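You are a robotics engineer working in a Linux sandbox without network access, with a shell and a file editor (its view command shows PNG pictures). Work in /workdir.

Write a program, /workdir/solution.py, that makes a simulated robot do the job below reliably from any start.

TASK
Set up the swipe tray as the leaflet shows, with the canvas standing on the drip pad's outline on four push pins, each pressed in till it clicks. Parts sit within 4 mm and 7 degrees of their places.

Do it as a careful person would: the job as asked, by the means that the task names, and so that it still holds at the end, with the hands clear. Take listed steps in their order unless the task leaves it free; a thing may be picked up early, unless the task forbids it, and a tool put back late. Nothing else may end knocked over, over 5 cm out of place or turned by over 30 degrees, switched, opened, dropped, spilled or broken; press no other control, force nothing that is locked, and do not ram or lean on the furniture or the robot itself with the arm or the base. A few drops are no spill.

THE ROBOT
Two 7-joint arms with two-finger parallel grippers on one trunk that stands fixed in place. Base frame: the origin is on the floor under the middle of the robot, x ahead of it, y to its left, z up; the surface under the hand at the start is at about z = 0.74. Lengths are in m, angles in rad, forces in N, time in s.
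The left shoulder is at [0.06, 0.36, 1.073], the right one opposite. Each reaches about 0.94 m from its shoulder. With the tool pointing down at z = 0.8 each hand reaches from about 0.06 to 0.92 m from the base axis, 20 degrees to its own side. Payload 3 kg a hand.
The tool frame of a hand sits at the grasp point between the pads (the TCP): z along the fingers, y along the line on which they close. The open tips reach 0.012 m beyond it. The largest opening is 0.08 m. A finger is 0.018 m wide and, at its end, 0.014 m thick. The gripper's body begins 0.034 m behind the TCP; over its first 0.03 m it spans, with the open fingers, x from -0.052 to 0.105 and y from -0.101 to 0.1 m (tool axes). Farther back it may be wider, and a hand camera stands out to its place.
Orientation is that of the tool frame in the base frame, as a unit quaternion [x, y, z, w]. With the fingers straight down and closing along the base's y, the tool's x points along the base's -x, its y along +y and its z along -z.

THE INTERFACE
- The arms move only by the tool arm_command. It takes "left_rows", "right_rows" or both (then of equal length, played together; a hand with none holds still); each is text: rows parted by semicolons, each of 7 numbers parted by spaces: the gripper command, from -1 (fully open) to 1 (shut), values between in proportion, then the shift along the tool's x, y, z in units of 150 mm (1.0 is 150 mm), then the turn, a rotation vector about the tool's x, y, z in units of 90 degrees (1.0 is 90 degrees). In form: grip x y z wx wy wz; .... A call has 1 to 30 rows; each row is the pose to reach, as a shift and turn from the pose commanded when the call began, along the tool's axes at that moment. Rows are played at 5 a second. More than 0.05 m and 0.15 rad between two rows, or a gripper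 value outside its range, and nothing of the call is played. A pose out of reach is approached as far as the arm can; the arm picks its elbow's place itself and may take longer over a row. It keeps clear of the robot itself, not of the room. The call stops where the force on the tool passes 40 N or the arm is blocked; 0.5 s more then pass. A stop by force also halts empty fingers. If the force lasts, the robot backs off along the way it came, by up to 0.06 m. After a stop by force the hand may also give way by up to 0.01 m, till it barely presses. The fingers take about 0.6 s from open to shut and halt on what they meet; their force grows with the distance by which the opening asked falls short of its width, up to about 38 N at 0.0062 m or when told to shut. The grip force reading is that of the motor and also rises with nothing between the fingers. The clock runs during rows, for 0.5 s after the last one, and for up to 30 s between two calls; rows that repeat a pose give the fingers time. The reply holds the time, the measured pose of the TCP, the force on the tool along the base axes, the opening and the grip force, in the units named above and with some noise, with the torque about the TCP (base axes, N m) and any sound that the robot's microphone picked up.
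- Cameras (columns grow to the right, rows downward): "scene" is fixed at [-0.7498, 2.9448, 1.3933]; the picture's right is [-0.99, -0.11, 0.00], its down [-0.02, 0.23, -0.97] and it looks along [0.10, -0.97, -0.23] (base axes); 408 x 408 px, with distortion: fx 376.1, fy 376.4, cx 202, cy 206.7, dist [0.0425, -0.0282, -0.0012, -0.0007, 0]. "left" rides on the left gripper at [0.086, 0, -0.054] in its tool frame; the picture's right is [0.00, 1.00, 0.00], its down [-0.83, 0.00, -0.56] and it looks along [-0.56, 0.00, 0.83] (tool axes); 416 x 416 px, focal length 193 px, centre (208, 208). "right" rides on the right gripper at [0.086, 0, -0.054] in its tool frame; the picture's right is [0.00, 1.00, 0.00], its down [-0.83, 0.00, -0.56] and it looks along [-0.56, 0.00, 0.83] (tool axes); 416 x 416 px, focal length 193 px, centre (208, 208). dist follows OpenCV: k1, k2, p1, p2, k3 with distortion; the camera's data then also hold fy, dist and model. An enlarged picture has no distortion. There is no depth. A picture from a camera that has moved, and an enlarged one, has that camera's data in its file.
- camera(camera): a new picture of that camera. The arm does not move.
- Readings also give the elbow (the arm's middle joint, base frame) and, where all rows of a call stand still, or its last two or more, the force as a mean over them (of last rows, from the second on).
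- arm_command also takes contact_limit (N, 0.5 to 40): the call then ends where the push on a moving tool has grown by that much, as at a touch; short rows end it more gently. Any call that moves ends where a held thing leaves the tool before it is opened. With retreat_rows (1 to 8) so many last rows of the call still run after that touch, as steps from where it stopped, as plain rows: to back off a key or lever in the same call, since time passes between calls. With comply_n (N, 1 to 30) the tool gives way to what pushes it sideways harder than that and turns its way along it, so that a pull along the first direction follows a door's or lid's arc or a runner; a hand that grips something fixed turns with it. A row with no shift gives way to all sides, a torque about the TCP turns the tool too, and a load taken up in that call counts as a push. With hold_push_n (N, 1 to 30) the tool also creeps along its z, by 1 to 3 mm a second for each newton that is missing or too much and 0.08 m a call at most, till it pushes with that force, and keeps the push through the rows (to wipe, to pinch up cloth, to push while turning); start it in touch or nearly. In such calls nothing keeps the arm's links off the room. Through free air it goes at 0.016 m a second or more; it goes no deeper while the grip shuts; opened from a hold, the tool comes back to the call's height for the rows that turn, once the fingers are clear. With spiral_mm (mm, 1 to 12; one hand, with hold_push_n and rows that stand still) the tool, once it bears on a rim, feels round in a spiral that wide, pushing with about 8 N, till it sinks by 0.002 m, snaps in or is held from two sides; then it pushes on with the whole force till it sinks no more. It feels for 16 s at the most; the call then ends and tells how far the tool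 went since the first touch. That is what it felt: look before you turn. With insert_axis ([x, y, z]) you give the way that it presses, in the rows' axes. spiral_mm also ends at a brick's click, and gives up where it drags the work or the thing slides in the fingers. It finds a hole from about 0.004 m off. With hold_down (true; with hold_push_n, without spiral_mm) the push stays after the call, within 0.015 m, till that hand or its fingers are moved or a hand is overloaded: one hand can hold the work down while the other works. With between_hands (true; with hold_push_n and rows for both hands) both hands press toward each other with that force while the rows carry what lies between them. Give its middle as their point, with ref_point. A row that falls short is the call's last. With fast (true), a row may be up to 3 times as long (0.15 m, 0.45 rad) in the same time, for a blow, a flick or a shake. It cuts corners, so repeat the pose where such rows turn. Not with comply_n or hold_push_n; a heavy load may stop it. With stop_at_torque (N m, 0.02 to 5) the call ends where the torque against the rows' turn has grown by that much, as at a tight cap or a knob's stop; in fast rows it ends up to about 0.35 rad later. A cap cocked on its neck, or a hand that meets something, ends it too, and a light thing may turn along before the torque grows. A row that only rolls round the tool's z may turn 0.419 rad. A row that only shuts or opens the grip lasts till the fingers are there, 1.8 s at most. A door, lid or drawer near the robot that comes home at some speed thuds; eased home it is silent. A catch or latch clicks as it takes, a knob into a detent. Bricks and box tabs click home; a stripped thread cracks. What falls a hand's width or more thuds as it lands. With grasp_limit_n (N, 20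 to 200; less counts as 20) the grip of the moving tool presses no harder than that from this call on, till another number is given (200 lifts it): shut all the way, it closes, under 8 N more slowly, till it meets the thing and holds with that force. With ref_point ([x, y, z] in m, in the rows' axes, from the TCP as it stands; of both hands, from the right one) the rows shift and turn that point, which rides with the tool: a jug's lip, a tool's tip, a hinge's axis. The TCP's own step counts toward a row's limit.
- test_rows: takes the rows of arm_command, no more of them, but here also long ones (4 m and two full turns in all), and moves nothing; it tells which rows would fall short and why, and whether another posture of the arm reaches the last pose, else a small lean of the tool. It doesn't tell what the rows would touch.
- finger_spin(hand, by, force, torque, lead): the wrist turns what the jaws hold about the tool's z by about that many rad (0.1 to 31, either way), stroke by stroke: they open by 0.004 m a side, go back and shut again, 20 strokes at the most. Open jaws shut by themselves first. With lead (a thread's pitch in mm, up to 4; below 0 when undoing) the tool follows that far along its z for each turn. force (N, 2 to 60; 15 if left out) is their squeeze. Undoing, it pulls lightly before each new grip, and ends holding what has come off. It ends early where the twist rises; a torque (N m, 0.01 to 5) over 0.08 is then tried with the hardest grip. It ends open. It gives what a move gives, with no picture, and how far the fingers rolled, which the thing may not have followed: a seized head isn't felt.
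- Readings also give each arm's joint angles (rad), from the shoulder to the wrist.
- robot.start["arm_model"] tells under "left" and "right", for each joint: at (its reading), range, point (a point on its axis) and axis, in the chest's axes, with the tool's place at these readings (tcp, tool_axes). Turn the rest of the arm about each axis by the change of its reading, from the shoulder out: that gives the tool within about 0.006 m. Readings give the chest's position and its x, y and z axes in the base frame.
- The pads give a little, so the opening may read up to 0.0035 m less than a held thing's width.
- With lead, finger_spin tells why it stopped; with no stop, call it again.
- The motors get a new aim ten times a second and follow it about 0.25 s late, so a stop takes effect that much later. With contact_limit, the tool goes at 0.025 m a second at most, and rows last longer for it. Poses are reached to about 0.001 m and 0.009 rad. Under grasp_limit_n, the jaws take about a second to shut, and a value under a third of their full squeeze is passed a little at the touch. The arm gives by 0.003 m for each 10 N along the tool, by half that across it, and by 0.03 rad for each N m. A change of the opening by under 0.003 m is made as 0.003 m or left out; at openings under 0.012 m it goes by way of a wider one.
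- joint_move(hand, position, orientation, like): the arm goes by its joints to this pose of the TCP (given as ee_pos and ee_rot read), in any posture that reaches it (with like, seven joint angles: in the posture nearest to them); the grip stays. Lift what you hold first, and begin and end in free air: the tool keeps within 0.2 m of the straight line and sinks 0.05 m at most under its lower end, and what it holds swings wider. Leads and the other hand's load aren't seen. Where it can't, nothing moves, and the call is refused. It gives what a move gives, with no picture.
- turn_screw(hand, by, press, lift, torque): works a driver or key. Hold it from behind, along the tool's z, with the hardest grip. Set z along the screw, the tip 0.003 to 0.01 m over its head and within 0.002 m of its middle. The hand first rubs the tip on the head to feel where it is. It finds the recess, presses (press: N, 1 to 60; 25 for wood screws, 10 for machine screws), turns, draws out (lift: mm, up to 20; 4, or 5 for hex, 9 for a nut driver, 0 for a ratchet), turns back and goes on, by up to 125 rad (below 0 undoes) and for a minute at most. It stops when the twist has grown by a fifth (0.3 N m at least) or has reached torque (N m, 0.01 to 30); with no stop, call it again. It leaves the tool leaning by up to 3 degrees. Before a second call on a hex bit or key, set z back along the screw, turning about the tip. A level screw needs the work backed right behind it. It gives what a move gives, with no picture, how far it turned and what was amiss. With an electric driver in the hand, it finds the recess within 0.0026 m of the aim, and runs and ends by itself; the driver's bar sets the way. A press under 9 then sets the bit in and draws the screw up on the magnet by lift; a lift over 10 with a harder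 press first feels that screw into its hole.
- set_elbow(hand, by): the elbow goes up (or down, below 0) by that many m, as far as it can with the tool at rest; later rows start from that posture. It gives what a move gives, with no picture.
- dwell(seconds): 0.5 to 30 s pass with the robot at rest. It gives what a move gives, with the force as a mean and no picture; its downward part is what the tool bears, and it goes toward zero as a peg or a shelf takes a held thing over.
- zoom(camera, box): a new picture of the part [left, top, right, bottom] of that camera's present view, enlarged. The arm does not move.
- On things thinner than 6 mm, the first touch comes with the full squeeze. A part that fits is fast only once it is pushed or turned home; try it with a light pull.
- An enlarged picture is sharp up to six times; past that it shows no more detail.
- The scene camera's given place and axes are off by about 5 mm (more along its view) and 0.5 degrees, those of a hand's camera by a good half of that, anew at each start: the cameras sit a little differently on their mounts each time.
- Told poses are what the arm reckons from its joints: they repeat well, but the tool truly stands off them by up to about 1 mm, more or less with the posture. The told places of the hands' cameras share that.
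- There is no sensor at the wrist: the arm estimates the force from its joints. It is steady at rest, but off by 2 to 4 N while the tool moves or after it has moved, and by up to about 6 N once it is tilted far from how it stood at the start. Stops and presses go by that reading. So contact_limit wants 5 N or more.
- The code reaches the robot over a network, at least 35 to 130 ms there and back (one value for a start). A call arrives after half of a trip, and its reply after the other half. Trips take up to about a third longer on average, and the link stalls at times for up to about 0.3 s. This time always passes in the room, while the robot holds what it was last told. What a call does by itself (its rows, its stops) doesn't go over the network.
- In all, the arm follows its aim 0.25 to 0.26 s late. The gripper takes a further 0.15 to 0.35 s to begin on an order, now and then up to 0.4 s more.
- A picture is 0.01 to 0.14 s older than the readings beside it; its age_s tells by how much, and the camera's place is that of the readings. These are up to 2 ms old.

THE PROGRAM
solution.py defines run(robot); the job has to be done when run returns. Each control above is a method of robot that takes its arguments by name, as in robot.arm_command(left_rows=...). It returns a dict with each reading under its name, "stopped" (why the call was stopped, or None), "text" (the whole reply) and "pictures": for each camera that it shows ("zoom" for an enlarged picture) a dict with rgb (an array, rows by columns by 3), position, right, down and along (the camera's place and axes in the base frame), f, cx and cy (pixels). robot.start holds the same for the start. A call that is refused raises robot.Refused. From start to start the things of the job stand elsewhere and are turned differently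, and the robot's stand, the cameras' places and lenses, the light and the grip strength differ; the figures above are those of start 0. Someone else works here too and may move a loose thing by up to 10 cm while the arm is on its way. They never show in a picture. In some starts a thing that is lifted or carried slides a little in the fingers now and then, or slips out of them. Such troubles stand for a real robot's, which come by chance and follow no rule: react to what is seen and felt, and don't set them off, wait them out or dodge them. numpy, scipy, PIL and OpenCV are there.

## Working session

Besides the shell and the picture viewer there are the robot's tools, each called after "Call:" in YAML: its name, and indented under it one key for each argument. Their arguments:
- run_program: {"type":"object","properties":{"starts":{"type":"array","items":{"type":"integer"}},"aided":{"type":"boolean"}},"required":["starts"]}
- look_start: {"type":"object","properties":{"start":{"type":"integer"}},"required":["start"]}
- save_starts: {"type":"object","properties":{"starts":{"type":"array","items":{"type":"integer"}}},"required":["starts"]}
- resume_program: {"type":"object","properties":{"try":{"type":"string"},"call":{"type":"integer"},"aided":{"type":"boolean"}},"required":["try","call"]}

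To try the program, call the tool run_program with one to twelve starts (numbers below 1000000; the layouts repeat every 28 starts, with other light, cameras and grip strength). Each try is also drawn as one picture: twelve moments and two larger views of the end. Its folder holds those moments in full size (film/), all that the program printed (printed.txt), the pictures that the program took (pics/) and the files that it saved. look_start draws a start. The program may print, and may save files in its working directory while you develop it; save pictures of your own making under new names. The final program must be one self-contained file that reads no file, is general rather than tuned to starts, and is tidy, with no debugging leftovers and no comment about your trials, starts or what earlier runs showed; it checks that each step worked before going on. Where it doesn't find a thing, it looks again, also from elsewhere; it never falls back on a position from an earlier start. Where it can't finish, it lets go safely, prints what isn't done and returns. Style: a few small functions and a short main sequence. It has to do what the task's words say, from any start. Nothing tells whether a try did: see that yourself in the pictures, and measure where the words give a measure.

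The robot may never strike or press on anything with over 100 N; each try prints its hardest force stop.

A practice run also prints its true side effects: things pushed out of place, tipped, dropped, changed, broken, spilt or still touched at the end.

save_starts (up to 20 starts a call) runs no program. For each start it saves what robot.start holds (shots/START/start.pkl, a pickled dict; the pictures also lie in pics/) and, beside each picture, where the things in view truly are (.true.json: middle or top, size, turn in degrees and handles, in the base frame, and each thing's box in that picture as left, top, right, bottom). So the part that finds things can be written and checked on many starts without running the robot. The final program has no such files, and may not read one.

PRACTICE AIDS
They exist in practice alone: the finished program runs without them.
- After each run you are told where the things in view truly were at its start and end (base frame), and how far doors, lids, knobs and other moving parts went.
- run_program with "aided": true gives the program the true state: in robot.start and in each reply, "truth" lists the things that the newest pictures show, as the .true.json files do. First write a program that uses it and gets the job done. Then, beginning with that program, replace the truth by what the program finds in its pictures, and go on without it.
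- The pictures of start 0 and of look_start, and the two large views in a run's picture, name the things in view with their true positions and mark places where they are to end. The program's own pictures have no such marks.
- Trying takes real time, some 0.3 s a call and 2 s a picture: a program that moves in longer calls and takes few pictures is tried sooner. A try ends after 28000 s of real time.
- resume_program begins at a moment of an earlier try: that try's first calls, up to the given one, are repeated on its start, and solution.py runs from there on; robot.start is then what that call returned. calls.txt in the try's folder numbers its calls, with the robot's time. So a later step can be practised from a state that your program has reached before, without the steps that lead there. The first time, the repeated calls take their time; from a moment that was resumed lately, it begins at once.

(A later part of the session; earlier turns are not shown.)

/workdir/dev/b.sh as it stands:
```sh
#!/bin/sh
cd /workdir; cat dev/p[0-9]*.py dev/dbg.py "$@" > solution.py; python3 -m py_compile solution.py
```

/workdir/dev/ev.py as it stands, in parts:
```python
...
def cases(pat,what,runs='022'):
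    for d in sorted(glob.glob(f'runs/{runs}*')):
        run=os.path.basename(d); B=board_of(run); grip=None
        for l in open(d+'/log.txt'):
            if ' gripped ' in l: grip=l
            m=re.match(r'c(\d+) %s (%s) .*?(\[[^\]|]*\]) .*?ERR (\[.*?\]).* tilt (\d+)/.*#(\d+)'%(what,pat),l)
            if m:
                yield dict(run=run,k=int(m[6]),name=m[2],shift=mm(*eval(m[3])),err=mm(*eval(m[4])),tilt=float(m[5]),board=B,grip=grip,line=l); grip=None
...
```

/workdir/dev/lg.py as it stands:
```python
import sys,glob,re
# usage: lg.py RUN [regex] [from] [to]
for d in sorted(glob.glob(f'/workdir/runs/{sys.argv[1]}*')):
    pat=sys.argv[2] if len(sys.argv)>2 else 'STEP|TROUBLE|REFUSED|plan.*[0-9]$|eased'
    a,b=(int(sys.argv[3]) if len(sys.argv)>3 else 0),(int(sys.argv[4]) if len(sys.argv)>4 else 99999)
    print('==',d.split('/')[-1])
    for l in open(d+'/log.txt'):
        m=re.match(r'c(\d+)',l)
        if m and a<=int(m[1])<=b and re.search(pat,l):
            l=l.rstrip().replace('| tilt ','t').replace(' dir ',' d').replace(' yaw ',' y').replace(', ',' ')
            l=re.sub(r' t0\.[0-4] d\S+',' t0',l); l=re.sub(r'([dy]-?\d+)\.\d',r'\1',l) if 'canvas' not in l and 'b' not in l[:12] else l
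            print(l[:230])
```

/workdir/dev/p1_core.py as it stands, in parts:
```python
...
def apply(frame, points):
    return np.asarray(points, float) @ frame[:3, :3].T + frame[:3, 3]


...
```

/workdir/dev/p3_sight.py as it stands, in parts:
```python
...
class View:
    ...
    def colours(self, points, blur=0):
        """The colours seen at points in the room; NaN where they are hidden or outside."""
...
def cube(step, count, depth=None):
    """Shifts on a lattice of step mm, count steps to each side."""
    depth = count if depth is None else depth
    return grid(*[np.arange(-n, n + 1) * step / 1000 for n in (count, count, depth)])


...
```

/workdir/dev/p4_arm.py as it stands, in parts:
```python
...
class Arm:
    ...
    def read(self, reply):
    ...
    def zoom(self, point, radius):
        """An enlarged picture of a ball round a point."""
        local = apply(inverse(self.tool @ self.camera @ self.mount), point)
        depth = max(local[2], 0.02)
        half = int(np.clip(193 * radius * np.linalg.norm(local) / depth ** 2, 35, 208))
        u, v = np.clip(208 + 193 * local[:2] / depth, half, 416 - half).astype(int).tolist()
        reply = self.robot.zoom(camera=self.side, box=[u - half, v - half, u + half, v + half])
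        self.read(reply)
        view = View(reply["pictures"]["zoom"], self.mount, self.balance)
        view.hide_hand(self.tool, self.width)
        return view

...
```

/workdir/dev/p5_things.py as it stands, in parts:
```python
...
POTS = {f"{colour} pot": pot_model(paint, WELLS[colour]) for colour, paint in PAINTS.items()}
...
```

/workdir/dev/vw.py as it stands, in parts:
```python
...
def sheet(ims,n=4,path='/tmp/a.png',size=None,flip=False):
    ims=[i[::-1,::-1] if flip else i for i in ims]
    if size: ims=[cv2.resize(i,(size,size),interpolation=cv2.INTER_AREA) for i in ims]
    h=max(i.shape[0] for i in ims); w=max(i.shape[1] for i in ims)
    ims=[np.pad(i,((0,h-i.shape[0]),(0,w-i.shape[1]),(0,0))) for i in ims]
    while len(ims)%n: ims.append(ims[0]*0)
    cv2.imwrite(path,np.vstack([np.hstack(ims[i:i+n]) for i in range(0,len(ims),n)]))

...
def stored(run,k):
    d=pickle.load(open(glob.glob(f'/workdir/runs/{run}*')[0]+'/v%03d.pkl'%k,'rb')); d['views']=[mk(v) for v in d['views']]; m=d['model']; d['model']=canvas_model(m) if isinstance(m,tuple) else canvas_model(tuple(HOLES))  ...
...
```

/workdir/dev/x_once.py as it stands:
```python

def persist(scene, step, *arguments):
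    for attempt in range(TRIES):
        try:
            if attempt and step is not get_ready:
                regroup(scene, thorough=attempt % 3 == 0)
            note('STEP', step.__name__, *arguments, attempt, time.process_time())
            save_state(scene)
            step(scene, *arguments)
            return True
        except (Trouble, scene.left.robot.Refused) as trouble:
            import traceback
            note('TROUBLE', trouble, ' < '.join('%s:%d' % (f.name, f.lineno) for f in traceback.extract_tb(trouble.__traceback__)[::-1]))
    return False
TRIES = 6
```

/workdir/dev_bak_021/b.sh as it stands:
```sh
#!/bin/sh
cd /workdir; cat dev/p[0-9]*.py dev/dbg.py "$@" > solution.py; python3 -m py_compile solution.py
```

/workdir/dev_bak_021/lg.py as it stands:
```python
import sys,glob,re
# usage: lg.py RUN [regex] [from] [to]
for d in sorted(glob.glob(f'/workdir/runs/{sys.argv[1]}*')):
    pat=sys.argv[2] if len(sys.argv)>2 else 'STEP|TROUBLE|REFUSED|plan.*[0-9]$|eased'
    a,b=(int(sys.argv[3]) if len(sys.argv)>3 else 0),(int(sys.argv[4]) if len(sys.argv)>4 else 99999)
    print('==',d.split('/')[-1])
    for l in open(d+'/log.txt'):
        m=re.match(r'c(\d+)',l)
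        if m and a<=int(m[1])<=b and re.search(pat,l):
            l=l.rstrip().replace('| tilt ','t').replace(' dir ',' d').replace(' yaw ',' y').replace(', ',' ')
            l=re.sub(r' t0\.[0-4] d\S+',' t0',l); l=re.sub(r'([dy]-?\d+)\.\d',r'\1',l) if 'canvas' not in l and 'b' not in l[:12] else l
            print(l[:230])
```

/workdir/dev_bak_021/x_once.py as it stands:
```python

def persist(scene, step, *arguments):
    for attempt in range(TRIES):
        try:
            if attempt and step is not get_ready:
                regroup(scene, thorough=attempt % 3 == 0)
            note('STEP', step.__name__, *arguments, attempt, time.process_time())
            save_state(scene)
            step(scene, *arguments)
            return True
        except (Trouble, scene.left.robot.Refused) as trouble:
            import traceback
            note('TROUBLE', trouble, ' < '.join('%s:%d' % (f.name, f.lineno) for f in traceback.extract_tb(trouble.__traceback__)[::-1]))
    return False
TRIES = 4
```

Call:
run_program:
  starts: [0,1,2,3,5,6]
  aided: true

```text
start 0: the program crashed; ended at 7 s after 5 calls; force stops 0; side effects: none; picture: runs/023_start0/film.png
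truly, at the start (base frame, m): small blank canvas middle [0.49, 0.27, 0.757], turned 0.0 degrees; white paint pot middle [0.516, -0.283, 0.771], turned 25.0 degrees; copper paint pot middle [0.749, -0.365, 0.761], turned 46.0 degrees; teal paint pot middle [0.608, -0.362, 0.771], turned -77.0 degrees; navy paint pot middle [0.398, -0.299, 0.771], turned -76.0 degrees; umber paint pot middle [0.519, -0.419, 0.771], turned 114.0 degrees; swipe card middle [0.667, -0.3, 0.787], turned 0.0 degrees; dotting stylus middle [0.665, -0.396, 0.814], turned -90.0 degrees; giant push pin middle [0.512, 0.399, 0.752], turned 14.0 degrees; giant push pin middle [0.652, 0.423, 0.752], turned 70.0 degrees; giant push pin middle [0.671, 0.253, 0.761], turned -122.0 degrees; giant push pin middle [0.719, 0.332, 0.756], turned -25.0 degrees; swipe tray middle [0.52, -0.035, 0.773], turned -90.0 degrees; swipe board middle [0.535, -0.035, 0.767], turned -90.0 degrees; swipe tray leaflet middle [0.869, -0.048, 0.873], turned -91.0 degrees
truly, at the end (base frame, m): small blank canvas middle [0.49, 0.27, 0.757], turned 0.0 degrees; white paint pot middle [0.516, -0.283, 0.771], turned 25.0 degrees; copper paint pot middle [0.749, -0.365, 0.761], turned 46.0 degrees; teal paint pot middle [0.608, -0.362, 0.771], turned -77.0 degrees; navy paint pot middle [0.398, -0.299, 0.771], turned -76.0 degrees; umber paint pot middle [0.519, -0.419, 0.771], turned 114.0 degrees; swipe card middle [0.667, -0.3, 0.787], turned 0.0 degrees; dotting stylus middle [0.665, -0.396, 0.814], turned -90.0 degrees; giant push pin middle [0.512, 0.399, 0.752], turned 14.0 degrees; giant push pin middle [0.652, 0.423, 0.752], turned 70.0 degrees; giant push pin middle [0.671, 0.253, 0.761], turned -122.0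 degrees; giant push pin middle [0.719, 0.332, 0.756], turned -25.0 degrees; swipe tray middle [0.52, -0.035, 0.773], turned -90.0 degrees; swipe board middle [0.535, -0.035, 0.767], turned -90.0 degrees
Traceback (most recent call last):
  File "solution.py", line 1834, in run
    undone = work(scene)
  File "solution.py", line 1823, in work
    if not persist(scene, *STEPS[name]):
           ~~~~~~~^^^^^^^^^^^^^^^^^^^^^
  File "solution.py", line 1910, in persist
    step(scene, *arguments)
    ~~~~^^^^^^^^^^^^^^^^^^^
  File "solution.py", line 1759, in get_ready
    scene.board.frame = spot_board(scene)
                        ~~~~~~~~~~^^^^^^^
  File "solution.py", line 1100, in spot_board
    view = scene.mask(glance(scene, scene.left, scene.at(50, 0), 0.35, 0.5, standpoint))
                      ~~~~~~^^^^^^^^^^^^^^^^^^^^^^^^^^^^^^^^^^^^^^^^^^^^^^^^^^^^^^^^^^^
  File "solution.py", line 1086, in glance
    return arm.zoom(point, radius)
           ~~~~~~~~^^^^^^^^^^^^^^^
  File "solution.py", line 648, in zoom
    self.read(reply)
    ~~~~~~~~~^^^^^^^
  File "solution.py", line 586, in read
    axes = Rotation.from_quat(reply[self.side + "_ee_rot"]).as_matrix()
                              ~~~~~^^^^^^^^^^^^^^^^^^^^^^^
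KeyError: 'left_ee_rot'

start 1: the program crashed; ended at 5 s after 3 calls; force stops 0; side effects: none; picture: runs/023_start1/film.png
truly, at the start (base frame, m): small blank canvas middle [0.387, 0.26, 0.757], turned -76.0 degrees; white paint pot middle [0.294, -0.519, 0.762], turned 129.0 degrees; copper paint pot middle [0.405, -0.345, 0.771], turned -90.0 degrees; teal paint pot middle [0.51, -0.419, 0.771], turned 140.0 degrees; umber paint pot middle [0.413, -0.457, 0.771], turned 25.0 degrees; yellow paint pot middle [0.517, -0.54, 0.761], turned -176.0 degrees; swipe card middle [0.567, -0.35, 0.787], turned 0.0 degrees; dotting stylus middle [0.564, -0.446, 0.814], turned -90.0 degrees; giant push pin middle [0.609, 0.352, 0.756], turned 61.0 degrees; giant push pin middle [0.545, 0.243, 0.768], turned -90.0 degrees; giant push pin middle [0.662, 0.154, 0.752], turned 118.0 degrees; giant push pin middle [0.508, 0.365, 0.756], turned 116.0 degrees; swipe tray leaflet middle [0.76, -0.135, 0.873], turned -87.0 degrees; swipe board middle [0.435, -0.085, 0.767], turned -90.0 degrees; swipe tray middle [0.42, -0.085, 0.773], turned -90.0 degrees
truly, at the end (base frame, m): small blank canvas middle [0.387, 0.26, 0.757], turned -76.0 degrees; white paint pot middle [0.294, -0.519, 0.762], turned 129.0 degrees; copper paint pot middle [0.405, -0.345, 0.771], turned -90.0 degrees; swipe card middle [0.567, -0.35, 0.787], turned 0.0 degrees; giant push pin middle [0.609, 0.352, 0.756], turned 61.0 degrees; giant push pin middle [0.545, 0.243, 0.768], turned -90.0 degrees; giant push pin middle [0.662, 0.154, 0.752], turned 118.0 degrees; giant push pin middle [0.508, 0.365, 0.756], turned 116.0 degrees; swipe tray leaflet middle [0.76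, -0.135, 0.873], turned -87.0 degrees
Traceback (most recent call last):
  File "solution.py", line 1834, in run
    undone = work(scene)
  File "solution.py", line 1823, in work
    if not persist(scene, *STEPS[name]):
           ~~~~~~~^^^^^^^^^^^^^^^^^^^^^
  File "solution.py", line 1910, in persist
    step(scene, *arguments)
    ~~~~^^^^^^^^^^^^^^^^^^^
  File "solution.py", line 1759, in get_ready
    scene.board.frame = spot_board(scene)
                        ~~~~~~~~~~^^^^^^^
  File "solution.py", line 1100, in spot_board
    view = scene.mask(glance(scene, scene.left, scene.at(50, 0), 0.35, 0.5, standpoint))
                      ~~~~~~^^^^^^^^^^^^^^^^^^^^^^^^^^^^^^^^^^^^^^^^^^^^^^^^^^^^^^^^^^^
  File "solution.py", line 1086, in glance
    return arm.zoom(point, radius)
           ~~~~~~~~^^^^^^^^^^^^^^^
  File "solution.py", line 648, in zoom
    self.read(reply)
    ~~~~~~~~~^^^^^^^
  File "solution.py", line 586, in read
    axes = Rotation.from_quat(reply[self.side + "_ee_rot"]).as_matrix()
                              ~~~~~^^^^^^^^^^^^^^^^^^^^^^^
KeyError: 'left_ee_rot'

start 2: the program crashed; ended at 6 s after 3 calls; force stops 0; side effects: none; picture: runs/023_start2/film.png
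truly, at the start (base frame, m): small blank canvas middle [0.43, 0.257, 0.757], turned 177.0 degrees; white paint pot middle [0.553, -0.274, 0.771], turned -72.0 degrees; copper paint pot middle [0.455, -0.295, 0.771], turned -90.0 degrees; teal paint pot middle [0.512, -0.364, 0.771], turned -172.0 degrees; navy paint pot middle [0.37, -0.295, 0.771], turned -90.0 degrees; umber paint pot middle [0.501, -0.496, 0.761], turned 174.0 degrees; yellow paint pot middle [0.423, -0.397, 0.771], turned 106.0 degrees; swipe card middle [0.617, -0.3, 0.787], turned 0.0 degrees; dotting stylus middle [0.614, -0.396, 0.814], turned -90.0 degrees; giant push pin middle [0.701, 0.261, 0.752], turned 10.0 degrees; giant push pin middle [0.568, 0.316, 0.761], turned -35.0 degrees; giant push pin middle [0.673, 0.021, 0.752], turned 1.0 degrees; giant push pin middle [0.633, 0.331, 0.761], turned 173.0 degrees; swipe tray middle [0.47, -0.035, 0.773], turned -90.0 degrees; swipe board middle [0.485, -0.035, 0.767], turned -90.0 degrees; swipe tray leaflet middle [0.82, -0.046, 0.873], turned -92.0 degrees
truly, at the end (base frame, m): small blank canvas middle [0.43, 0.257, 0.757], turned 177.0 degrees; white paint pot middle [0.553, -0.274, 0.771], turned -72.0 degrees; copper paint pot middle [0.455, -0.295, 0.771], turned -90.0 degrees; teal paint pot middle [0.512, -0.364, 0.771], turned -172.0 degrees; navy paint pot middle [0.37, -0.295, 0.771], turned -90.0 degrees; swipe card middle [0.617, -0.3, 0.787], turned 0.0 degrees; dotting stylus middle [0.614, -0.396, 0.814], turned -90.0 degrees; giant push pin middle [0.701, 0.261, 0.752], turned 10.0 degrees; giant push pin middle [0.568, 0.316, 0.761], turned -35.0 degrees; giant push pin middle [0.673, 0.021, 0.752], turned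 1.0 degrees; giant push pin middle [0.633, 0.331, 0.761], turned 173.0 degrees; swipe tray middle [0.47, -0.035, 0.773], turned -90.0 degrees; swipe tray leaflet middle [0.82, -0.046, 0.873], turned -92.0 degrees; swipe board middle [0.485, -0.035, 0.767], turned -90.0 degrees
Traceback (most recent call last):
  File "solution.py", line 1834, in run
    undone = work(scene)
  File "solution.py", line 1823, in work
    if not persist(scene, *STEPS[name]):
           ~~~~~~~^^^^^^^^^^^^^^^^^^^^^
  File "solution.py", line 1910, in persist
    step(scene, *arguments)
    ~~~~^^^^^^^^^^^^^^^^^^^
  File "solution.py", line 1759, in get_ready
    scene.board.frame = spot_board(scene)
                        ~~~~~~~~~~^^^^^^^
  File "solution.py", line 1100, in spot_board
    view = scene.mask(glance(scene, scene.left, scene.at(50, 0), 0.35, 0.5, standpoint))
                      ~~~~~~^^^^^^^^^^^^^^^^^^^^^^^^^^^^^^^^^^^^^^^^^^^^^^^^^^^^^^^^^^^
  File "solution.py", line 1086, in glance
    return arm.zoom(point, radius)
           ~~~~~~~~^^^^^^^^^^^^^^^
  File "solution.py", line 648, in zoom
    self.read(reply)
    ~~~~~~~~~^^^^^^^
  File "solution.py", line 586, in read
    axes = Rotation.from_quat(reply[self.side + "_ee_rot"]).as_matrix()
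                              ~~~~~^^^^^^^^^^^^^^^^^^^^^^^
KeyError: 'left_ee_rot'

start 3: the program crashed; ended at 7 s after 4 calls; force stops 0; side effects: none; picture: runs/023_start3/film.png
truly, at the start (base frame, m): small blank canvas middle [0.371, 0.348, 0.757], turned -100.0 degrees; white paint pot middle [0.49, -0.295, 0.771], turned -90.0 degrees; copper paint pot middle [0.485, -0.387, 0.771], turned 61.0 degrees; teal paint pot middle [0.583, -0.492, 0.761], turned 8.0 degrees; navy paint pot middle [0.388, -0.28, 0.771], turned -91.0 degrees; yellow paint pot middle [0.32, -0.339, 0.771], turned -76.0 degrees; swipe card middle [0.567, -0.3, 0.787], turned 0.0 degrees; dotting stylus middle [0.564, -0.396, 0.814], turned -90.0 degrees; giant push pin middle [0.651, 0.123, 0.752], turned 164.0 degrees; giant push pin middle [0.602, 0.412, 0.752], turned 3.0 degrees; giant push pin middle [0.477, 0.446, 0.752], turned 144.0 degrees; giant push pin middle [0.641, 0.266, 0.752], turned 23.0 degrees; swipe tray leaflet middle [0.772, -0.074, 0.873], turned -102.0 degrees; swipe board middle [0.435, -0.035, 0.767], turned -90.0 degrees; swipe tray middle [0.42, -0.035, 0.773], turned -90.0 degrees
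truly, at the end (base frame, m): small blank canvas middle [0.371, 0.348, 0.757], turned -100.0 degrees; white paint pot middle [0.49, -0.295, 0.771], turned -90.0 degrees; copper paint pot middle [0.485, -0.387, 0.771], turned 61.0 degrees; navy paint pot middle [0.388, -0.28, 0.771], turned -91.0 degrees; umber paint pot middle [0.401, -0.345, 0.771], turned -2.0 degrees; yellow paint pot middle [0.32, -0.339, 0.771], turned -76.0 degrees; swipe card middle [0.567, -0.3, 0.787], turned 0.0 degrees; dotting stylus middle [0.564, -0.396, 0.814], turned -90.0 degrees; giant push pin middle [0.651, 0.123, 0.752], turned 164.0 degrees; giant push pin middle [0.602, 0.412, 0.752], turned 3.0 degrees; giant push pin middle [0.477, 0.446, 0.752], turned 144.0 degrees; giant push pin middle [0.641, 0.266, 0.752], turned 23.0 degrees; swipe tray leaflet middle [0.772, -0.074, 0.873], turned -102.0 degrees; swipe tray middle [0.42, -0.035, 0.773], turned -90.0 degrees
Traceback (most recent call last):
  File "solution.py", line 1834, in run
    undone = work(scene)
  File "solution.py", line 1823, in work
    if not persist(scene, *STEPS[name]):
           ~~~~~~~^^^^^^^^^^^^^^^^^^^^^
  File "solution.py", line 1910, in persist
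    step(scene, *arguments)
    ~~~~^^^^^^^^^^^^^^^^^^^
  File "solution.py", line 1759, in get_ready
    scene.board.frame = spot_board(scene)
                        ~~~~~~~~~~^^^^^^^
  File "solution.py", line 1100, in spot_board
    view = scene.mask(glance(scene, scene.left, scene.at(50, 0), 0.35, 0.5, standpoint))
                      ~~~~~~^^^^^^^^^^^^^^^^^^^^^^^^^^^^^^^^^^^^^^^^^^^^^^^^^^^^^^^^^^^
  File "solution.py", line 1086, in glance
    return arm.zoom(point, radius)
           ~~~~~~~~^^^^^^^^^^^^^^^
  File "solution.py", line 648, in zoom
    self.read(reply)
    ~~~~~~~~~^^^^^^^
  File "solution.py", line 586, in read
    axes = Rotation.from_quat(reply[self.side + "_ee_rot"]).as_matrix()
                              ~~~~~^^^^^^^^^^^^^^^^^^^^^^^
KeyError: 'left_ee_rot'

start 5: the program crashed; ended at 6 s after 3 calls; force stops 0; side effects: none; picture: runs/023_start5/film.png
truly, at the start (base frame, m): small blank canvas middle [0.488, 0.456, 0.757], turned -60.0 degrees; white paint pot middle [0.675, -0.342, 0.762], turned 175.0 degrees; copper paint pot middle [0.505, -0.145, 0.771], turned -90.0 degrees; teal paint pot middle [0.574, -0.276, 0.771], turned 31.0 degrees; navy paint pot middle [0.405, -0.155, 0.771], turned -155.0 degrees; umber paint pot middle [0.492, -0.275, 0.771], turned -23.0 degrees; yellow paint pot middle [0.396, -0.251, 0.771], turned -91.0 degrees; swipe card middle [0.667, -0.15, 0.787], turned 0.0 degrees; dotting stylus middle [0.664, -0.246, 0.814], turned -90.0 degrees; giant push pin middle [0.685, 0.391, 0.761], turned 35.0 degrees; giant push pin middle [0.645, 0.54, 0.754], turned 64.0 degrees; giant push pin middle [0.759, 0.53, 0.752], turned -118.0 degrees; giant push pin middle [0.692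, 0.274, 0.761], turned -176.0 degrees; swipe tray middle [0.52, 0.115, 0.773], turned -90.0 degrees; swipe board middle [0.535, 0.115, 0.767], turned -90.0 degrees; swipe tray leaflet middle [0.872, 0.094, 0.873], turned -77.0 degrees
truly, at the end (base frame, m): small blank canvas middle [0.488, 0.456, 0.757], turned -60.0 degrees; white paint pot middle [0.675, -0.342, 0.762], turned 175.0 degrees; copper paint pot middle [0.505, -0.145, 0.771], turned -90.0 degrees; teal paint pot middle [0.574, -0.276, 0.771], turned 31.0 degrees; navy paint pot middle [0.405, -0.155, 0.771], turned -155.0 degrees; umber paint pot middle [0.492, -0.275, 0.771], turned -23.0 degrees; yellow paint pot middle [0.396, -0.251, 0.771], turned -91.0 degrees; swipe card middle [0.667, -0.15, 0.787], turned 0.0 degrees; dotting stylus middle [0.664, -0.246, 0.814], turned -90.0 degrees; giant push pin middle [0.685, 0.391, 0.761], turned 35.0 degrees; giant push pin middle [0.645, 0.54, 0.754], turned 64.0 degrees; giant push pin middle [0.759, 0.53, 0.752], turned -118.0 degrees; giant push pin middle [0.692, 0.274, 0.761], turned -176.0 degrees; swipe tray middle [0.52, 0.115, 0.773], turned -90.0 degrees
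Traceback (most recent call last):
  File "solution.py", line 1834, in run
    undone = work(scene)
  File "solution.py", line 1823, in work
    if not persist(scene, *STEPS[name]):
           ~~~~~~~^^^^^^^^^^^^^^^^^^^^^
  File "solution.py", line 1910, in persist
    step(scene, *arguments)
    ~~~~^^^^^^^^^^^^^^^^^^^
  File "solution.py", line 1759, in get_ready
    scene.board.frame = spot_board(scene)
                        ~~~~~~~~~~^^^^^^^
  File "solution.py", line 1100, in spot_board
    view = scene.mask(glance(scene, scene.left, scene.at(50, 0), 0.35, 0.5, standpoint))
                      ~~~~~~^^^^^^^^^^^^^^^^^^^^^^^^^^^^^^^^^^^^^^^^^^^^^^^^^^^^^^^^^^^
  File "solution.py", line 1086, in glance
    return arm.zoom(point, radius)
           ~~~~~~~~^^^^^^^^^^^^^^^
  File "solution.py", line 648, in zoom
    self.read(reply)
    ~~~~~~~~~^^^^^^^
  File "solution.py", line 586, in read
    axes = Rotation.from_quat(reply[self.side + "_ee_rot"]).as_matrix()
                              ~~~~~^^^^^^^^^^^^^^^^^^^^^^^
KeyError: 'left_ee_rot'

start 6: the program crashed; ended at 8 s after 5 calls; force stops 0; side effects: none; picture: runs/023_start6/film.png
truly, at the start (base frame, m): small blank canvas middle [0.467, 0.378, 0.757], turned -95.0 degrees; white paint pot middle [0.655, -0.204, 0.771], turned 14.0 degrees; copper paint pot middle [0.555, -0.195, 0.771], turned -90.0 degrees; teal paint pot middle [0.439, -0.198, 0.771], turned 122.0 degrees; navy paint pot middle [0.517, -0.393, 0.762], turned 180.0 degrees; umber paint pot middle [0.555, -0.29, 0.771], turned -90.0 degrees; yellow paint pot middle [0.47, -0.273, 0.771], turned 176.0 degrees; swipe card middle [0.717, -0.2, 0.787], turned 0.0 degrees; dotting stylus middle [0.714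, -0.296, 0.814], turned -90.0 degrees; giant push pin middle [0.587, 0.491, 0.752], turned 130.0 degrees; giant push pin middle [0.591, 0.292, 0.761], turned 81.0 degrees; giant push pin middle [0.742, 0.294, 0.761], turned -61.0 degrees; giant push pin middle [0.62, 0.383, 0.761], turned -41.0 degrees; swipe tray middle [0.57, 0.065, 0.773], turned -90.0 degrees; swipe board middle [0.585, 0.065, 0.767], turned -90.0 degrees; swipe tray leaflet middle [0.88, 0.016, 0.873], turned -93.0 degrees
truly, at the end (base frame, m): small blank canvas middle [0.467, 0.378, 0.757], turned -95.0 degrees; white paint pot middle [0.655, -0.204, 0.771], turned 14.0 degrees; copper paint pot middle [0.555, -0.195, 0.771], turned -90.0 degrees; teal paint pot middle [0.439, -0.198, 0.771], turned 122.0 degrees; umber paint pot middle [0.555, -0.29, 0.771], turned -90.0 degrees; yellow paint pot middle [0.47, -0.273, 0.771], turned 176.0 degrees; swipe card middle [0.717, -0.2, 0.787], turned 0.0 degrees; dotting stylus middle [0.714, -0.296, 0.814], turned -90.0 degrees; giant push pin middle [0.587, 0.491, 0.752], turned 130.0 degrees; giant push pin middle [0.591, 0.292, 0.761], turned 81.0 degrees; giant push pin middle [0.742, 0.294, 0.761], turned -61.0 degrees; giant push pin middle [0.62, 0.383, 0.761], turned -41.0 degrees; swipe tray middle [0.57, 0.065, 0.773], turned -90.0 degrees; swipe board middle [0.585, 0.065, 0.767], turned -90.0 degrees
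Traceback (most recent call last):
  File "solution.py", line 1834, in run
    undone = work(scene)
  File "solution.py", line 1823, in work
    if not persist(scene, *STEPS[name]):
           ~~~~~~~^^^^^^^^^^^^^^^^^^^^^
  File "solution.py", line 1910, in persist
    step(scene, *arguments)
    ~~~~^^^^^^^^^^^^^^^^^^^
  File "solution.py", line 1759, in get_ready
    scene.board.frame = spot_board(scene)
                        ~~~~~~~~~~^^^^^^^
  File "solution.py", line 1100, in spot_board
    view = scene.mask(glance(scene, scene.left, scene.at(50, 0), 0.35, 0.5, standpoint))
                      ~~~~~~^^^^^^^^^^^^^^^^^^^^^^^^^^^^^^^^^^^^^^^^^^^^^^^^^^^^^^^^^^^
  File "solution.py", line 1086, in glance
    return arm.zoom(point, radius)
           ~~~~~~~~^^^^^^^^^^^^^^^
  File "solution.py", line 648, in zoom
    self.read(reply)
    ~~~~~~~~~^^^^^^^
  File "solution.py", line 586, in read
    axes = Rotation.from_quat(reply[self.side + "_ee_rot"]).as_matrix()
                              ~~~~~^^^^^^^^^^^^^^^^^^^^^^^
KeyError: 'left_ee_rot'
```

```bash
cd /workdir && python3 - <<'E'
from dev.ed import *
rep('p4_arm.py','        self.read(reply)\n        view = View','        view = View')
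E
rm -rf runs/023*; dev/b.sh dev/x_once.py
```

```text
(no output)
```

Call:
run_program:
  starts: [3]
  aided: true

```text
start 3: the program ran to its end; ended at 1234 s after 701 calls; force stops 0; side effects: none; picture: runs/024_start3/film.png
truly, at the start (base frame, m): small blank canvas middle [0.371, 0.348, 0.757], turned -100.0 degrees; white paint pot middle [0.49, -0.295, 0.771], turned -90.0 degrees; copper paint pot middle [0.485, -0.387, 0.771], turned 61.0 degrees; teal paint pot middle [0.583, -0.492, 0.761], turned 8.0 degrees; navy paint pot middle [0.388, -0.28, 0.771], turned -91.0 degrees; yellow paint pot middle [0.32, -0.339, 0.771], turned -76.0 degrees; swipe card middle [0.567, -0.3, 0.787], turned 0.0 degrees; dotting stylus middle [0.564, -0.396, 0.814], turned -90.0 degrees; giant push pin middle [0.651, 0.123, 0.752], turned 164.0 degrees; giant push pin middle [0.602, 0.412, 0.752], turned 3.0 degrees; giant push pin middle [0.477, 0.446, 0.752], turned 144.0 degrees; giant push pin middle [0.641, 0.266, 0.752], turned 23.0 degrees; swipe tray leaflet middle [0.772, -0.074, 0.873], turned -102.0 degrees; swipe board middle [0.435, -0.035, 0.767], turned -90.0 degrees; swipe tray middle [0.42, -0.035, 0.773], turned -90.0 degrees
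truly, at the end (base frame, m): small blank canvas middle [0.376, -0.035, 0.786], turned -90.0 degrees; white paint pot middle [0.519, 0.115, 0.775], turned -90.0 degrees; copper paint pot middle [0.52, 0.055, 0.775], turned 121.0 degrees; teal paint pot middle [0.521, -0.006, 0.775], turned -105.0 degrees; navy paint pot middle [0.52, -0.064, 0.775], turned -106.0 degrees; umber paint pot middle [0.521, -0.125, 0.775], turned -31.0 degrees; yellow paint pot middle [0.52, -0.184, 0.775], turned -16.0 degrees; swipe card middle [0.376, 0.122, 0.791], turned 90.0 degrees; dotting stylus middle [0.379, -0.194, 0.818], turned -45.0 degrees; giant push pin middle [0.437, -0.122, 0.769], turned -60.0 degrees; giant push pin middle [0.437, 0.051, 0.77], turned 119.0 degrees; giant push pin middle [0.315, 0.051, 0.769], turned 105.0 degrees; giant push pin middle [0.315, -0.122, 0.77], turned -57.0 degrees
The swipe tray is set up.
```

```bash
cd /workdir; python3 dev/lg.py 024 'STEP|TROUBLE|REFUSED|in hand|thud|left the|found|outline|eased' | cut -c1-190
```

```text
== 024_start3
c0 STEP get_ready 0 0.6943
c12    REFUSED joint_move it found no way there; nothing moved
c14    REFUSED joint_move it found no way there; nothing moved
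c16    REFUSED joint_move it found no way there; nothing moved
c38 found canvas 0 [376.0 352.1 758.0 t0 y80.0] 0.4342 [234.3 363.0 749.0 t0 y-10.0] 0.2193
c38 found pin 0 [481.0 452.2 752.2 t94.0 d60 y-120] 0.8462 [650.2 117.4 752.2 t94.0 d-100 y80] 0.7399 [639.4 272.2 752.2 t94.0 d120 y-60] 0.7288 [603.4 405.4 752.2 t94.0 d-80 y100] 0.711 [47
c45 found white pot 0 [492.5 -295.4 772.0 t0 y0] 0.9582 [398.9 -309.8 770.9 t80.0 d0 y0] 0.6766
c45 found copper pot 0 [488.9 -389.0 772.0 t0 y0] 0.8734 [557.3 -306.2 786.7 t80.0 d-40 y-40] 0.5787
c45 found teal pot 0 [571.7 -489.8 761.9 t80.0 d0 y0] 0.7771
c45 found navy pot 0 [388.1 -284.6 772.0 t0 y0] 0.8483 [571.7 -468.2 761.9 t80.0 d-80 y-80] 0.3506
c45 found umber pot 0 [406.1 -345.8 772.0 t0 y0] 0.916 [341.3 -356.6 770.9 t80.0 d140 y140] 0.5177
c45 found yellow pot 0 [323.3 -338.6 772.0 t0 y0] 0.9463 [488.9 -389.0 772.0 t0 y0] 0.4265
c45 found card 0 [567.9 -299.9 787.5 t0 y0] 0.9538 [603.5 -317.3 743.6 t88.0 d-110 y-110] 0.2955
c45 found stylus 0 [566.0 -395.9 814.5 t0 y0] 0.6247
c45 STEP pin_canvas 1 0 21.04
c63 in hand canvas [-40.2 -62.4 9.2 t179.8 d-163.7 y179.9] 0.7079 0.7079 [0.3 0.8 0.1] 0.07139 0.0247 ERR [0.3 0.3 -0.6] [-0.6 0.0 -0.5] tilt 0/0.1/0.0 #12
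c87 in hand pin [-8.8 -0.1 9.9 t110.2 d0 y0] 0.7388 0.7388 [-0.2 -0.1 -0.2] 0.1753 0.0212 ERR [-0.1 0.6 -0.5] [-0.2 0.8 -0.6] tilt 40/40.9/41.1 #17
c107 in hand pin [1.9 0.0 9.0 t170.0 d-179 y-180] 0.6788 0.6788 [0.0 0.0 -0.0] 0.08325 0.0211 ERR [-0.2 0.4 -0.4] [-0.2 0.3 -0.4] tilt 1/0.3/0.3 #21
c118    eased 0.00139 [1.1 -1.5 4.0] True
c121 STEP pin_canvas 2 0 37.75
c141 in hand pin [3.8 -0.8 5.3 t75.0 d-119 y13] 0.6535 0.6535 [0.3 0.3 0.4] 0.1022 0.0299 ERR [-0.8 0.4 -0.2] [-1.1 0.5 0.2] tilt 94/94.0/94.0 #27
c161 in hand pin [-8.6 0.1 7.7 t99.8 d-0 y0] 0.6379 0.6379 [0.0 -0.0 0.0] 0.2267 0.0211 ERR [-0.1 0.6 -0.1] [-0.1 0.6 -0.1] tilt 40/40.7/40.9 #31
c181 in hand pin [0.9 0.3 8.3 t170.1 d179 y-180] 0.6061 0.6061 [-0.0 0.2 -0.0] 0.1474 0.0211 ERR [-0.3 -0.6 -0.8] [-0.4 -0.7 -0.8] tilt 2/0.4/0.4 #35
c200    eased -0.0007537 [2.6 -2.1 4.6] True
c203 STEP pin_canvas 3 0 57.77
c223 in hand pin [-8.3 0.3 9.6 t110.1 d0 y0] 0.7511 0.7511 [-0.1 0.1 -0.2] 0.06743 0.0208 ERR [-0.4 -0.2 -0.0] [-0.6 -0.1 -0.1] tilt 40/40.7/40.8 #41
c243 in hand pin [2.0 -0.1 9.2 t169.3 d-179 y179] 0.5751 0.5751 [0.0 0.0 -0.0] 0.2184 0.0209 ERR [0.2 -0.4 -0.5] [0.2 -0.5 -0.5] tilt 2/1.4/1.2 #45
c251    eased 0.001697 [2.7 -1.7 4.5] True
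c254 STEP pin_canvas 4 0 70.08
c274 in hand pin [-8.9 -0.1 6.3 t90.1 d-0 y-1] 0.6683 0.6683 [-0.1 0.1 -0.2] 0.1357 0.0208 ERR [-0.0 -0.4 -0.2] [-0.2 -0.3 -0.2] tilt 40/40.4/40.6 #51
c294 in hand pin [0.9 0.3 8.9 t170.2 d-179 y-179] 0.6388 0.6388 [0.1 -0.1 0.1] 0.09252 0.0208 ERR [0.6 0.2 -0.2] [0.7 0.1 -0.1] tilt 1/1.0/1.0 #55
c303    eased -0.001777 [-0.2 -1.3 4.4] True
c306 STEP stand_canvas 0 82.81
c321 in hand canvas [1.5 -88.2 7.6 t179.3 d51.0 y-90.0] 0.5386 0.5386 [0.7 1.0 0.2] 0.619 0.0247 ERR [0.8 -0.0 0.3] [1.2 -1.0 0.9] tilt 35/35.7/35.1 #60
c333 in hand canvas [36.9 -0.7 95.3 t90.2 d-90.2 y89.7] 0.6667 0.6667 [0.6 -0.7 0.2] 0.2134 0.0167 ERR [0.2 -1.0 -0.5] [0.7 -1.1 0.2] tilt 180/179.5/179.6 #62
c345 outline [377.4 -35.6 752.3 t0 y0] 0.7646 [-0.2 -0.5 -0.9] #64
c356 outline [377.4 -35.4 752.6 t0 y0] 0.8111 [-0.1 -0.2 -0.7] #66
c356 STEP put_in white pot 0 100.7
c373 in hand white pot [0.4 -0.0 19.7 t179.5 d75 y-0] 0.6668 0.6668 [0.2 0.4 0.3] 0.3442 0.0491 ERR [1.1 0.8 -0.3] [0.9 1.2 -0.1] tilt 0/0.2/0.1 #70
c382 STEP put_in copper pot 0 104.6
c399 in hand copper pot [0.1 -0.0 20.6 t179.5 d-63 y-179] 0.669 0.669 [0.4 0.2 0.2] 0.6251 0.0489 ERR [0.6 -0.3 -0.2] [1.0 -0.1 0.1] tilt 0/0.6/0.1 #75
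c408 STEP put_in teal pot 0 108.7
c425 in hand teal pot [10.5 -0.4 18.2 t149.9 d179 y-179] 0.6205 0.6205 [0.3 -0.1 0.3] 0.5978 0.0491 ERR [-0.4 1.0 -0.5] [-0.6 1.0 -0.1] tilt 1/0.6/0.2 #80
c434 STEP put_in navy pot 0 112.7
c439 TROUBLE the navy pot is not where it was inspect:1300 < install:1538 < put_in:1753 < persist:1909
c464 found navy pot 2 [388.1 -284.6 772.0 t0 y0] 0.6868
c464 STEP put_in navy pot 1 117.1
c469 TROUBLE the navy pot is not where it was inspect:1300 < install:1538 < put_in:1753 < persist:1909
c494 found navy pot 2 [398.9 -266.6 770.9 t80.0 d-120 y-120] 0.6333
c494 STEP put_in navy pot 2 121.7
c511 in hand navy pot [0.5 -0.1 20.2 t179.3 d28 y-45] 0.669 0.669 [0.2 0.1 0.1] 0.4802 0.0491 ERR [1.3 -0.5 -0.5] [1.3 -0.3 -0.5] tilt 0/0.3/0.2 #95
c520 TROUBLE the navy pot is not where it was inspect:1300 < install:1538 < put_in:1753 < persist:1909
c544 found navy pot 2 [521.1 -65.0 775.0 t0 y0] 0.6924
c544 found umber pot 0 [402.5 -349.4 772.0 t0 y0] 0.9051 [341.3 -360.2 770.9 t80.0 d140 y140] 0.5101
c551 found yellow pot 0 [320.7 -342.4 772.0 t0 y0] 0.897
c551 found card 0 [567.9 -299.9 787.5 t0 y0] 0.9528 [603.5 -317.3 743.6 t88.0 d-110 y-110] 0.3112
c551 found stylus 0 [566.0 -395.9 814.5 t0 y0] 0.619
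c551 STEP put_in navy pot 3 129.3
c556 STEP put_in umber pot 0 129.9
c573 in hand umber pot [0.4 0.2 20.2 t179.7 d-112 y-30] 0.6598 0.6598 [0.3 -0.2 0.3] 0.4503 0.049 ERR [0.7 -0.8 -0.0] [0.4 -0.6 0.3] tilt 0/0.3/0.2 #106
c582 STEP put_in yellow pot 0 134
c599 in hand yellow pot [-6.1 -0.4 19.1 t159.6 d-0 y180] 0.6771 0.6771 [0.4 -0.1 0.4] 0.409 0.0487 ERR [0.1 -0.3 0.1] [0.2 0.2 0.3] tilt 1/0.6/0.2 #111
c607 STEP put_in card 0 137.7
c624 in hand card [-14.4 -0.5 36.0 t150.9 d-0 y179] 0.5847 0.5847 [0.5 -0.1 0.4] 0.7717 0.0692 ERR [0.6 -0.1 0.2] [0.5 0.5 0.3] tilt 0/0.5/0.3 #116
c633 STEP put_in stylus 0 140.4
c651 in hand stylus [6.1 0.2 34.6 t170.4 d-178 y-45] 0.5704 0.5704 [-0.1 -0.1 -0.0] 0.4371 0.0091 ERR [0.8 0.2 0.8] [0.9 0.1 0.7] tilt 0/0.4/0.1 #121
c660 STEP pin_canvas 1 0 143.7
c660 STEP pin_canvas 2 0 143.7
c660 STEP pin_canvas 3 0 143.7
c660 STEP pin_canvas 4 0 143.7
c660 STEP stand_canvas 0 143.7
c665 outline [377.6 -35.5 752.3 t0 y0] 0.9381 [0.0 -0.3 -1.0] #124
c665 STEP put_in white pot 0 148.8
c669 STEP put_in copper pot 0 149.3
c673 STEP put_in teal pot 0 149.8
c677 STEP put_in navy pot 0 150.4
c681 STEP put_in umber pot 0 150.9
c685 STEP put_in yellow pot 0 151.4
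c690 STEP put_in card 0 152
c695 STEP put_in stylus 0 152.6
```

View /workdir/runs/024_start3/film.png

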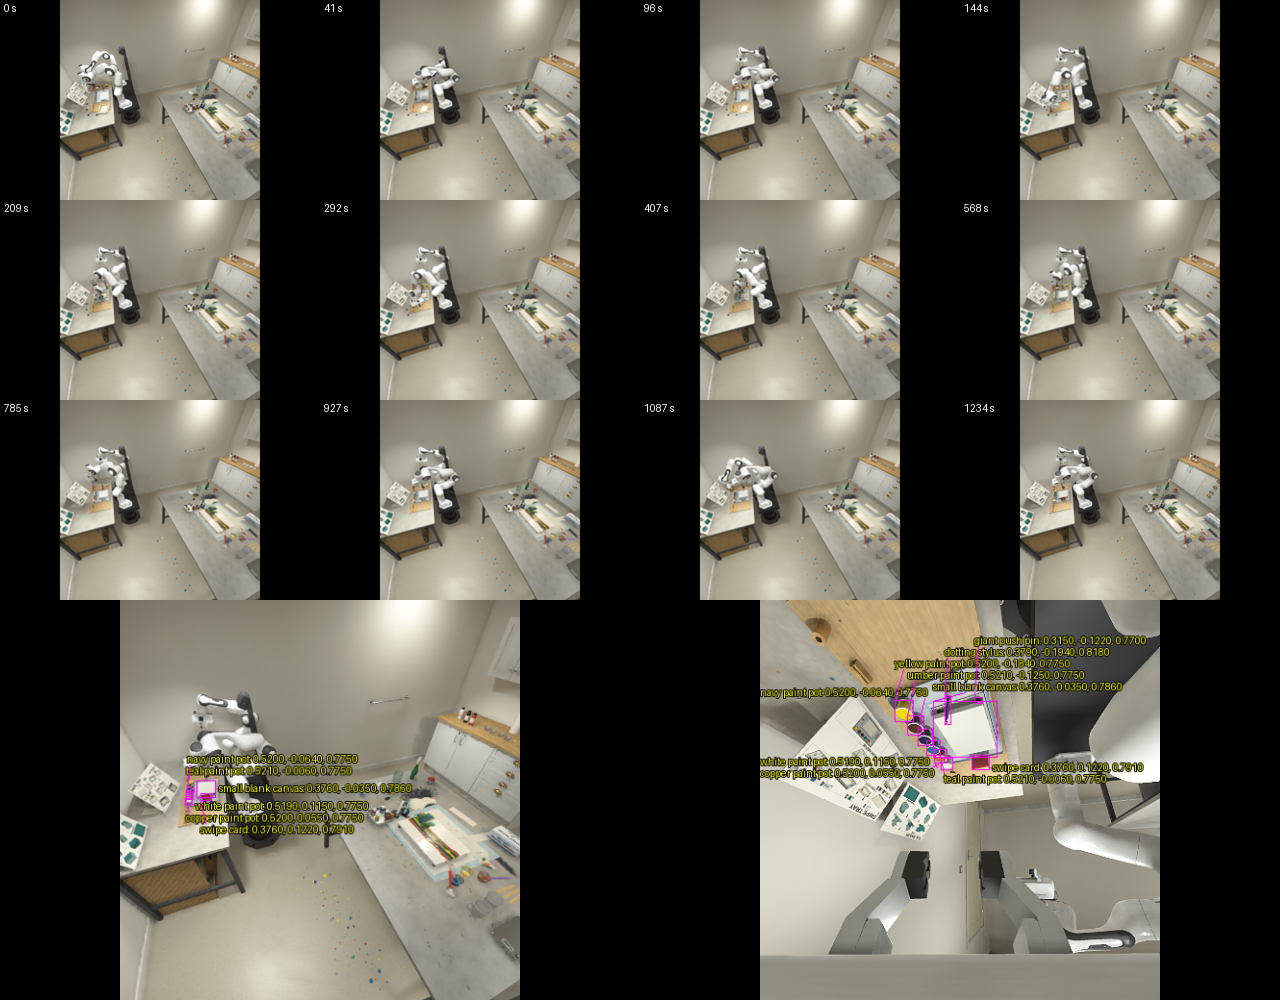

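```bash
cd /workdir && python3 dev/lg.py 024 'inspect navy' | cut -c1-190; python3 - <<'E'
from dev.ev import *
ims=[]
for c in cases(r'\w+ pot','inspect','024'):
    d=stored(c['run'],c['k']); f=d['frame']
    col=np.concatenate([v.colours(apply(f,cube(5,2))) for v in d['views']])
    t={n:np.nanmean(m.tint(col)) for n,m in POTS.items()}
    print(c['k'],c['name'],np.round(list(t.values()),2),np.nanmedian(col,0).round())
    if 'navy' in c['name']: ims+=[big(v,d['model'],f,2,300)[::-1,::-1] for v in d['views']]
sheet(ims[:12],4,size=300)
E
```

```text
== 024_start3
c439 inspect navy pot [388.8 -280.3 770.9 t0 y-51] 0.7408 [0.7 4.3 -1.0] [] ERR [0.8 -0.3 -0.1] [0.1 -4.6 1.0] tilt 0/0.3/0.0 #82
c469 inspect navy pot [388.6 -280.2 771.3 t0 y-7] 0.7841 [0.5 4.4 -0.7] [] ERR [0.6 -0.2 0.3] [0.1 -4.6 1.0] tilt 0/0.3/0.0 #87
c499 inspect navy pot [388.7 -280.1 771.2 t0 y-39] 0.7572 [-10.2 -13.5 0.3] [] ERR [0.7 -0.1 0.2] [10.9 13.4 -0.1] tilt 0/0.1/80.0 #92
c520 inspect navy pot [520.8 -64.6 775.1 t0 y0] 0.7166 [0.6 -0.3 -0.1] [np.float64(0.72)] ERR [0.8 -0.6 0.1] [0.2 -0.3 0.2] tilt 0/0.2/0.2 #96
c556 inspect navy pot [520.9 -64.6 775.1 t0 y0] 0.7388 [-0.2 0.4 0.1] [np.float64(0.74)] ERR [0.9 -0.6 0.1] [1.1 -1.0 -0.0] tilt 0/0.2/0.0 #102
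c681 inspect navy pot [520.9 -64.7 775.3 t0 y0] 0.7536 [0.0 -0.1 0.2] [np.float64(0.75)] ERR [0.9 -0.7 0.3] [0.9 -0.6 0.1] tilt 0/0.3/0.2 #128
67 white pot [0.91 0.   0.   0.   0.   0.  ] [198. 196. 196.]
71 white pot [0.85 0.   0.   0.   0.   0.  ] [193. 192. 190.]
72 copper pot [0.04 0.87 0.   0.   0.   0.18] [149.  90.  54.]
76 copper pot [0.28 0.44 0.   0.   0.   0.12] [171. 159. 150.]
77 teal pot [0.09 0.   0.6  0.   0.   0.  ] [ 35.  94. 115.]
81 teal pot [0.3  0.   0.43 0.   0.   0.  ] [172. 172. 170.]
82 navy pot [0.21 0.   0.09 0.01 0.   0.  ] [46. 46. 69.]
87 navy pot [0.06 0.   0.09 0.01 0.   0.  ] [40. 41. 70.]
92 navy pot [0.06 0.   0.04 0.51 0.   0.  ] [54. 61. 86.]
96 navy pot [0.04 0.   0.   0.   0.   0.  ] [17. 23. 40.]
102 navy pot [0.05 0.   0.03 0.29 0.   0.  ] [47. 53. 77.]
103 umber pot [0.38 0.07 0.   0.   0.4  0.01] [98. 80. 64.]
107 umber pot [0.09 0.02 0.   0.   0.36 0.01] [82. 67. 58.]
108 yellow pot [0.21 0.03 0.   0.   0.   0.36] [222. 201. 157.]
112 yellow pot [0.05 0.06 0.   0.   0.   0.87] [157. 147.  24.]
125 white pot [0.96 0.   0.   0.   0.   0.  ] [200. 198. 199.]
126 copper pot [0.05 0.87 0.   0.   0.   0.19] [144.  84.  48.]
127 teal pot [0.06 0.   0.73 0.   0.   0.  ] [ 32.  90. 114.]
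128 navy pot [0.06 0.   0.03 0.26 0.   0.  ] [48. 54. 76.]
129 umber pot [0.09 0.02 0.   0.   0.36 0.01] [77. 63. 55.]
130 yellow pot [0.04 0.05 0.   0.   0.   0.65] [162. 158.  51.]
```

```bash
cd /workdir && python3 - <<'E'
from dev.ev import *
ims=[]
for c in cases(r'(?:navy|umber|teal|copper) pot','inspect','024'):
    d=stored(c['run'],c['k']); f=d['frame']
    ims+=[cv2.resize(bgr(v),(208,208))[::-1,::-1] for v in d['views']]
sheet(ims[:30],6)
E
```

```text
(no output)
```

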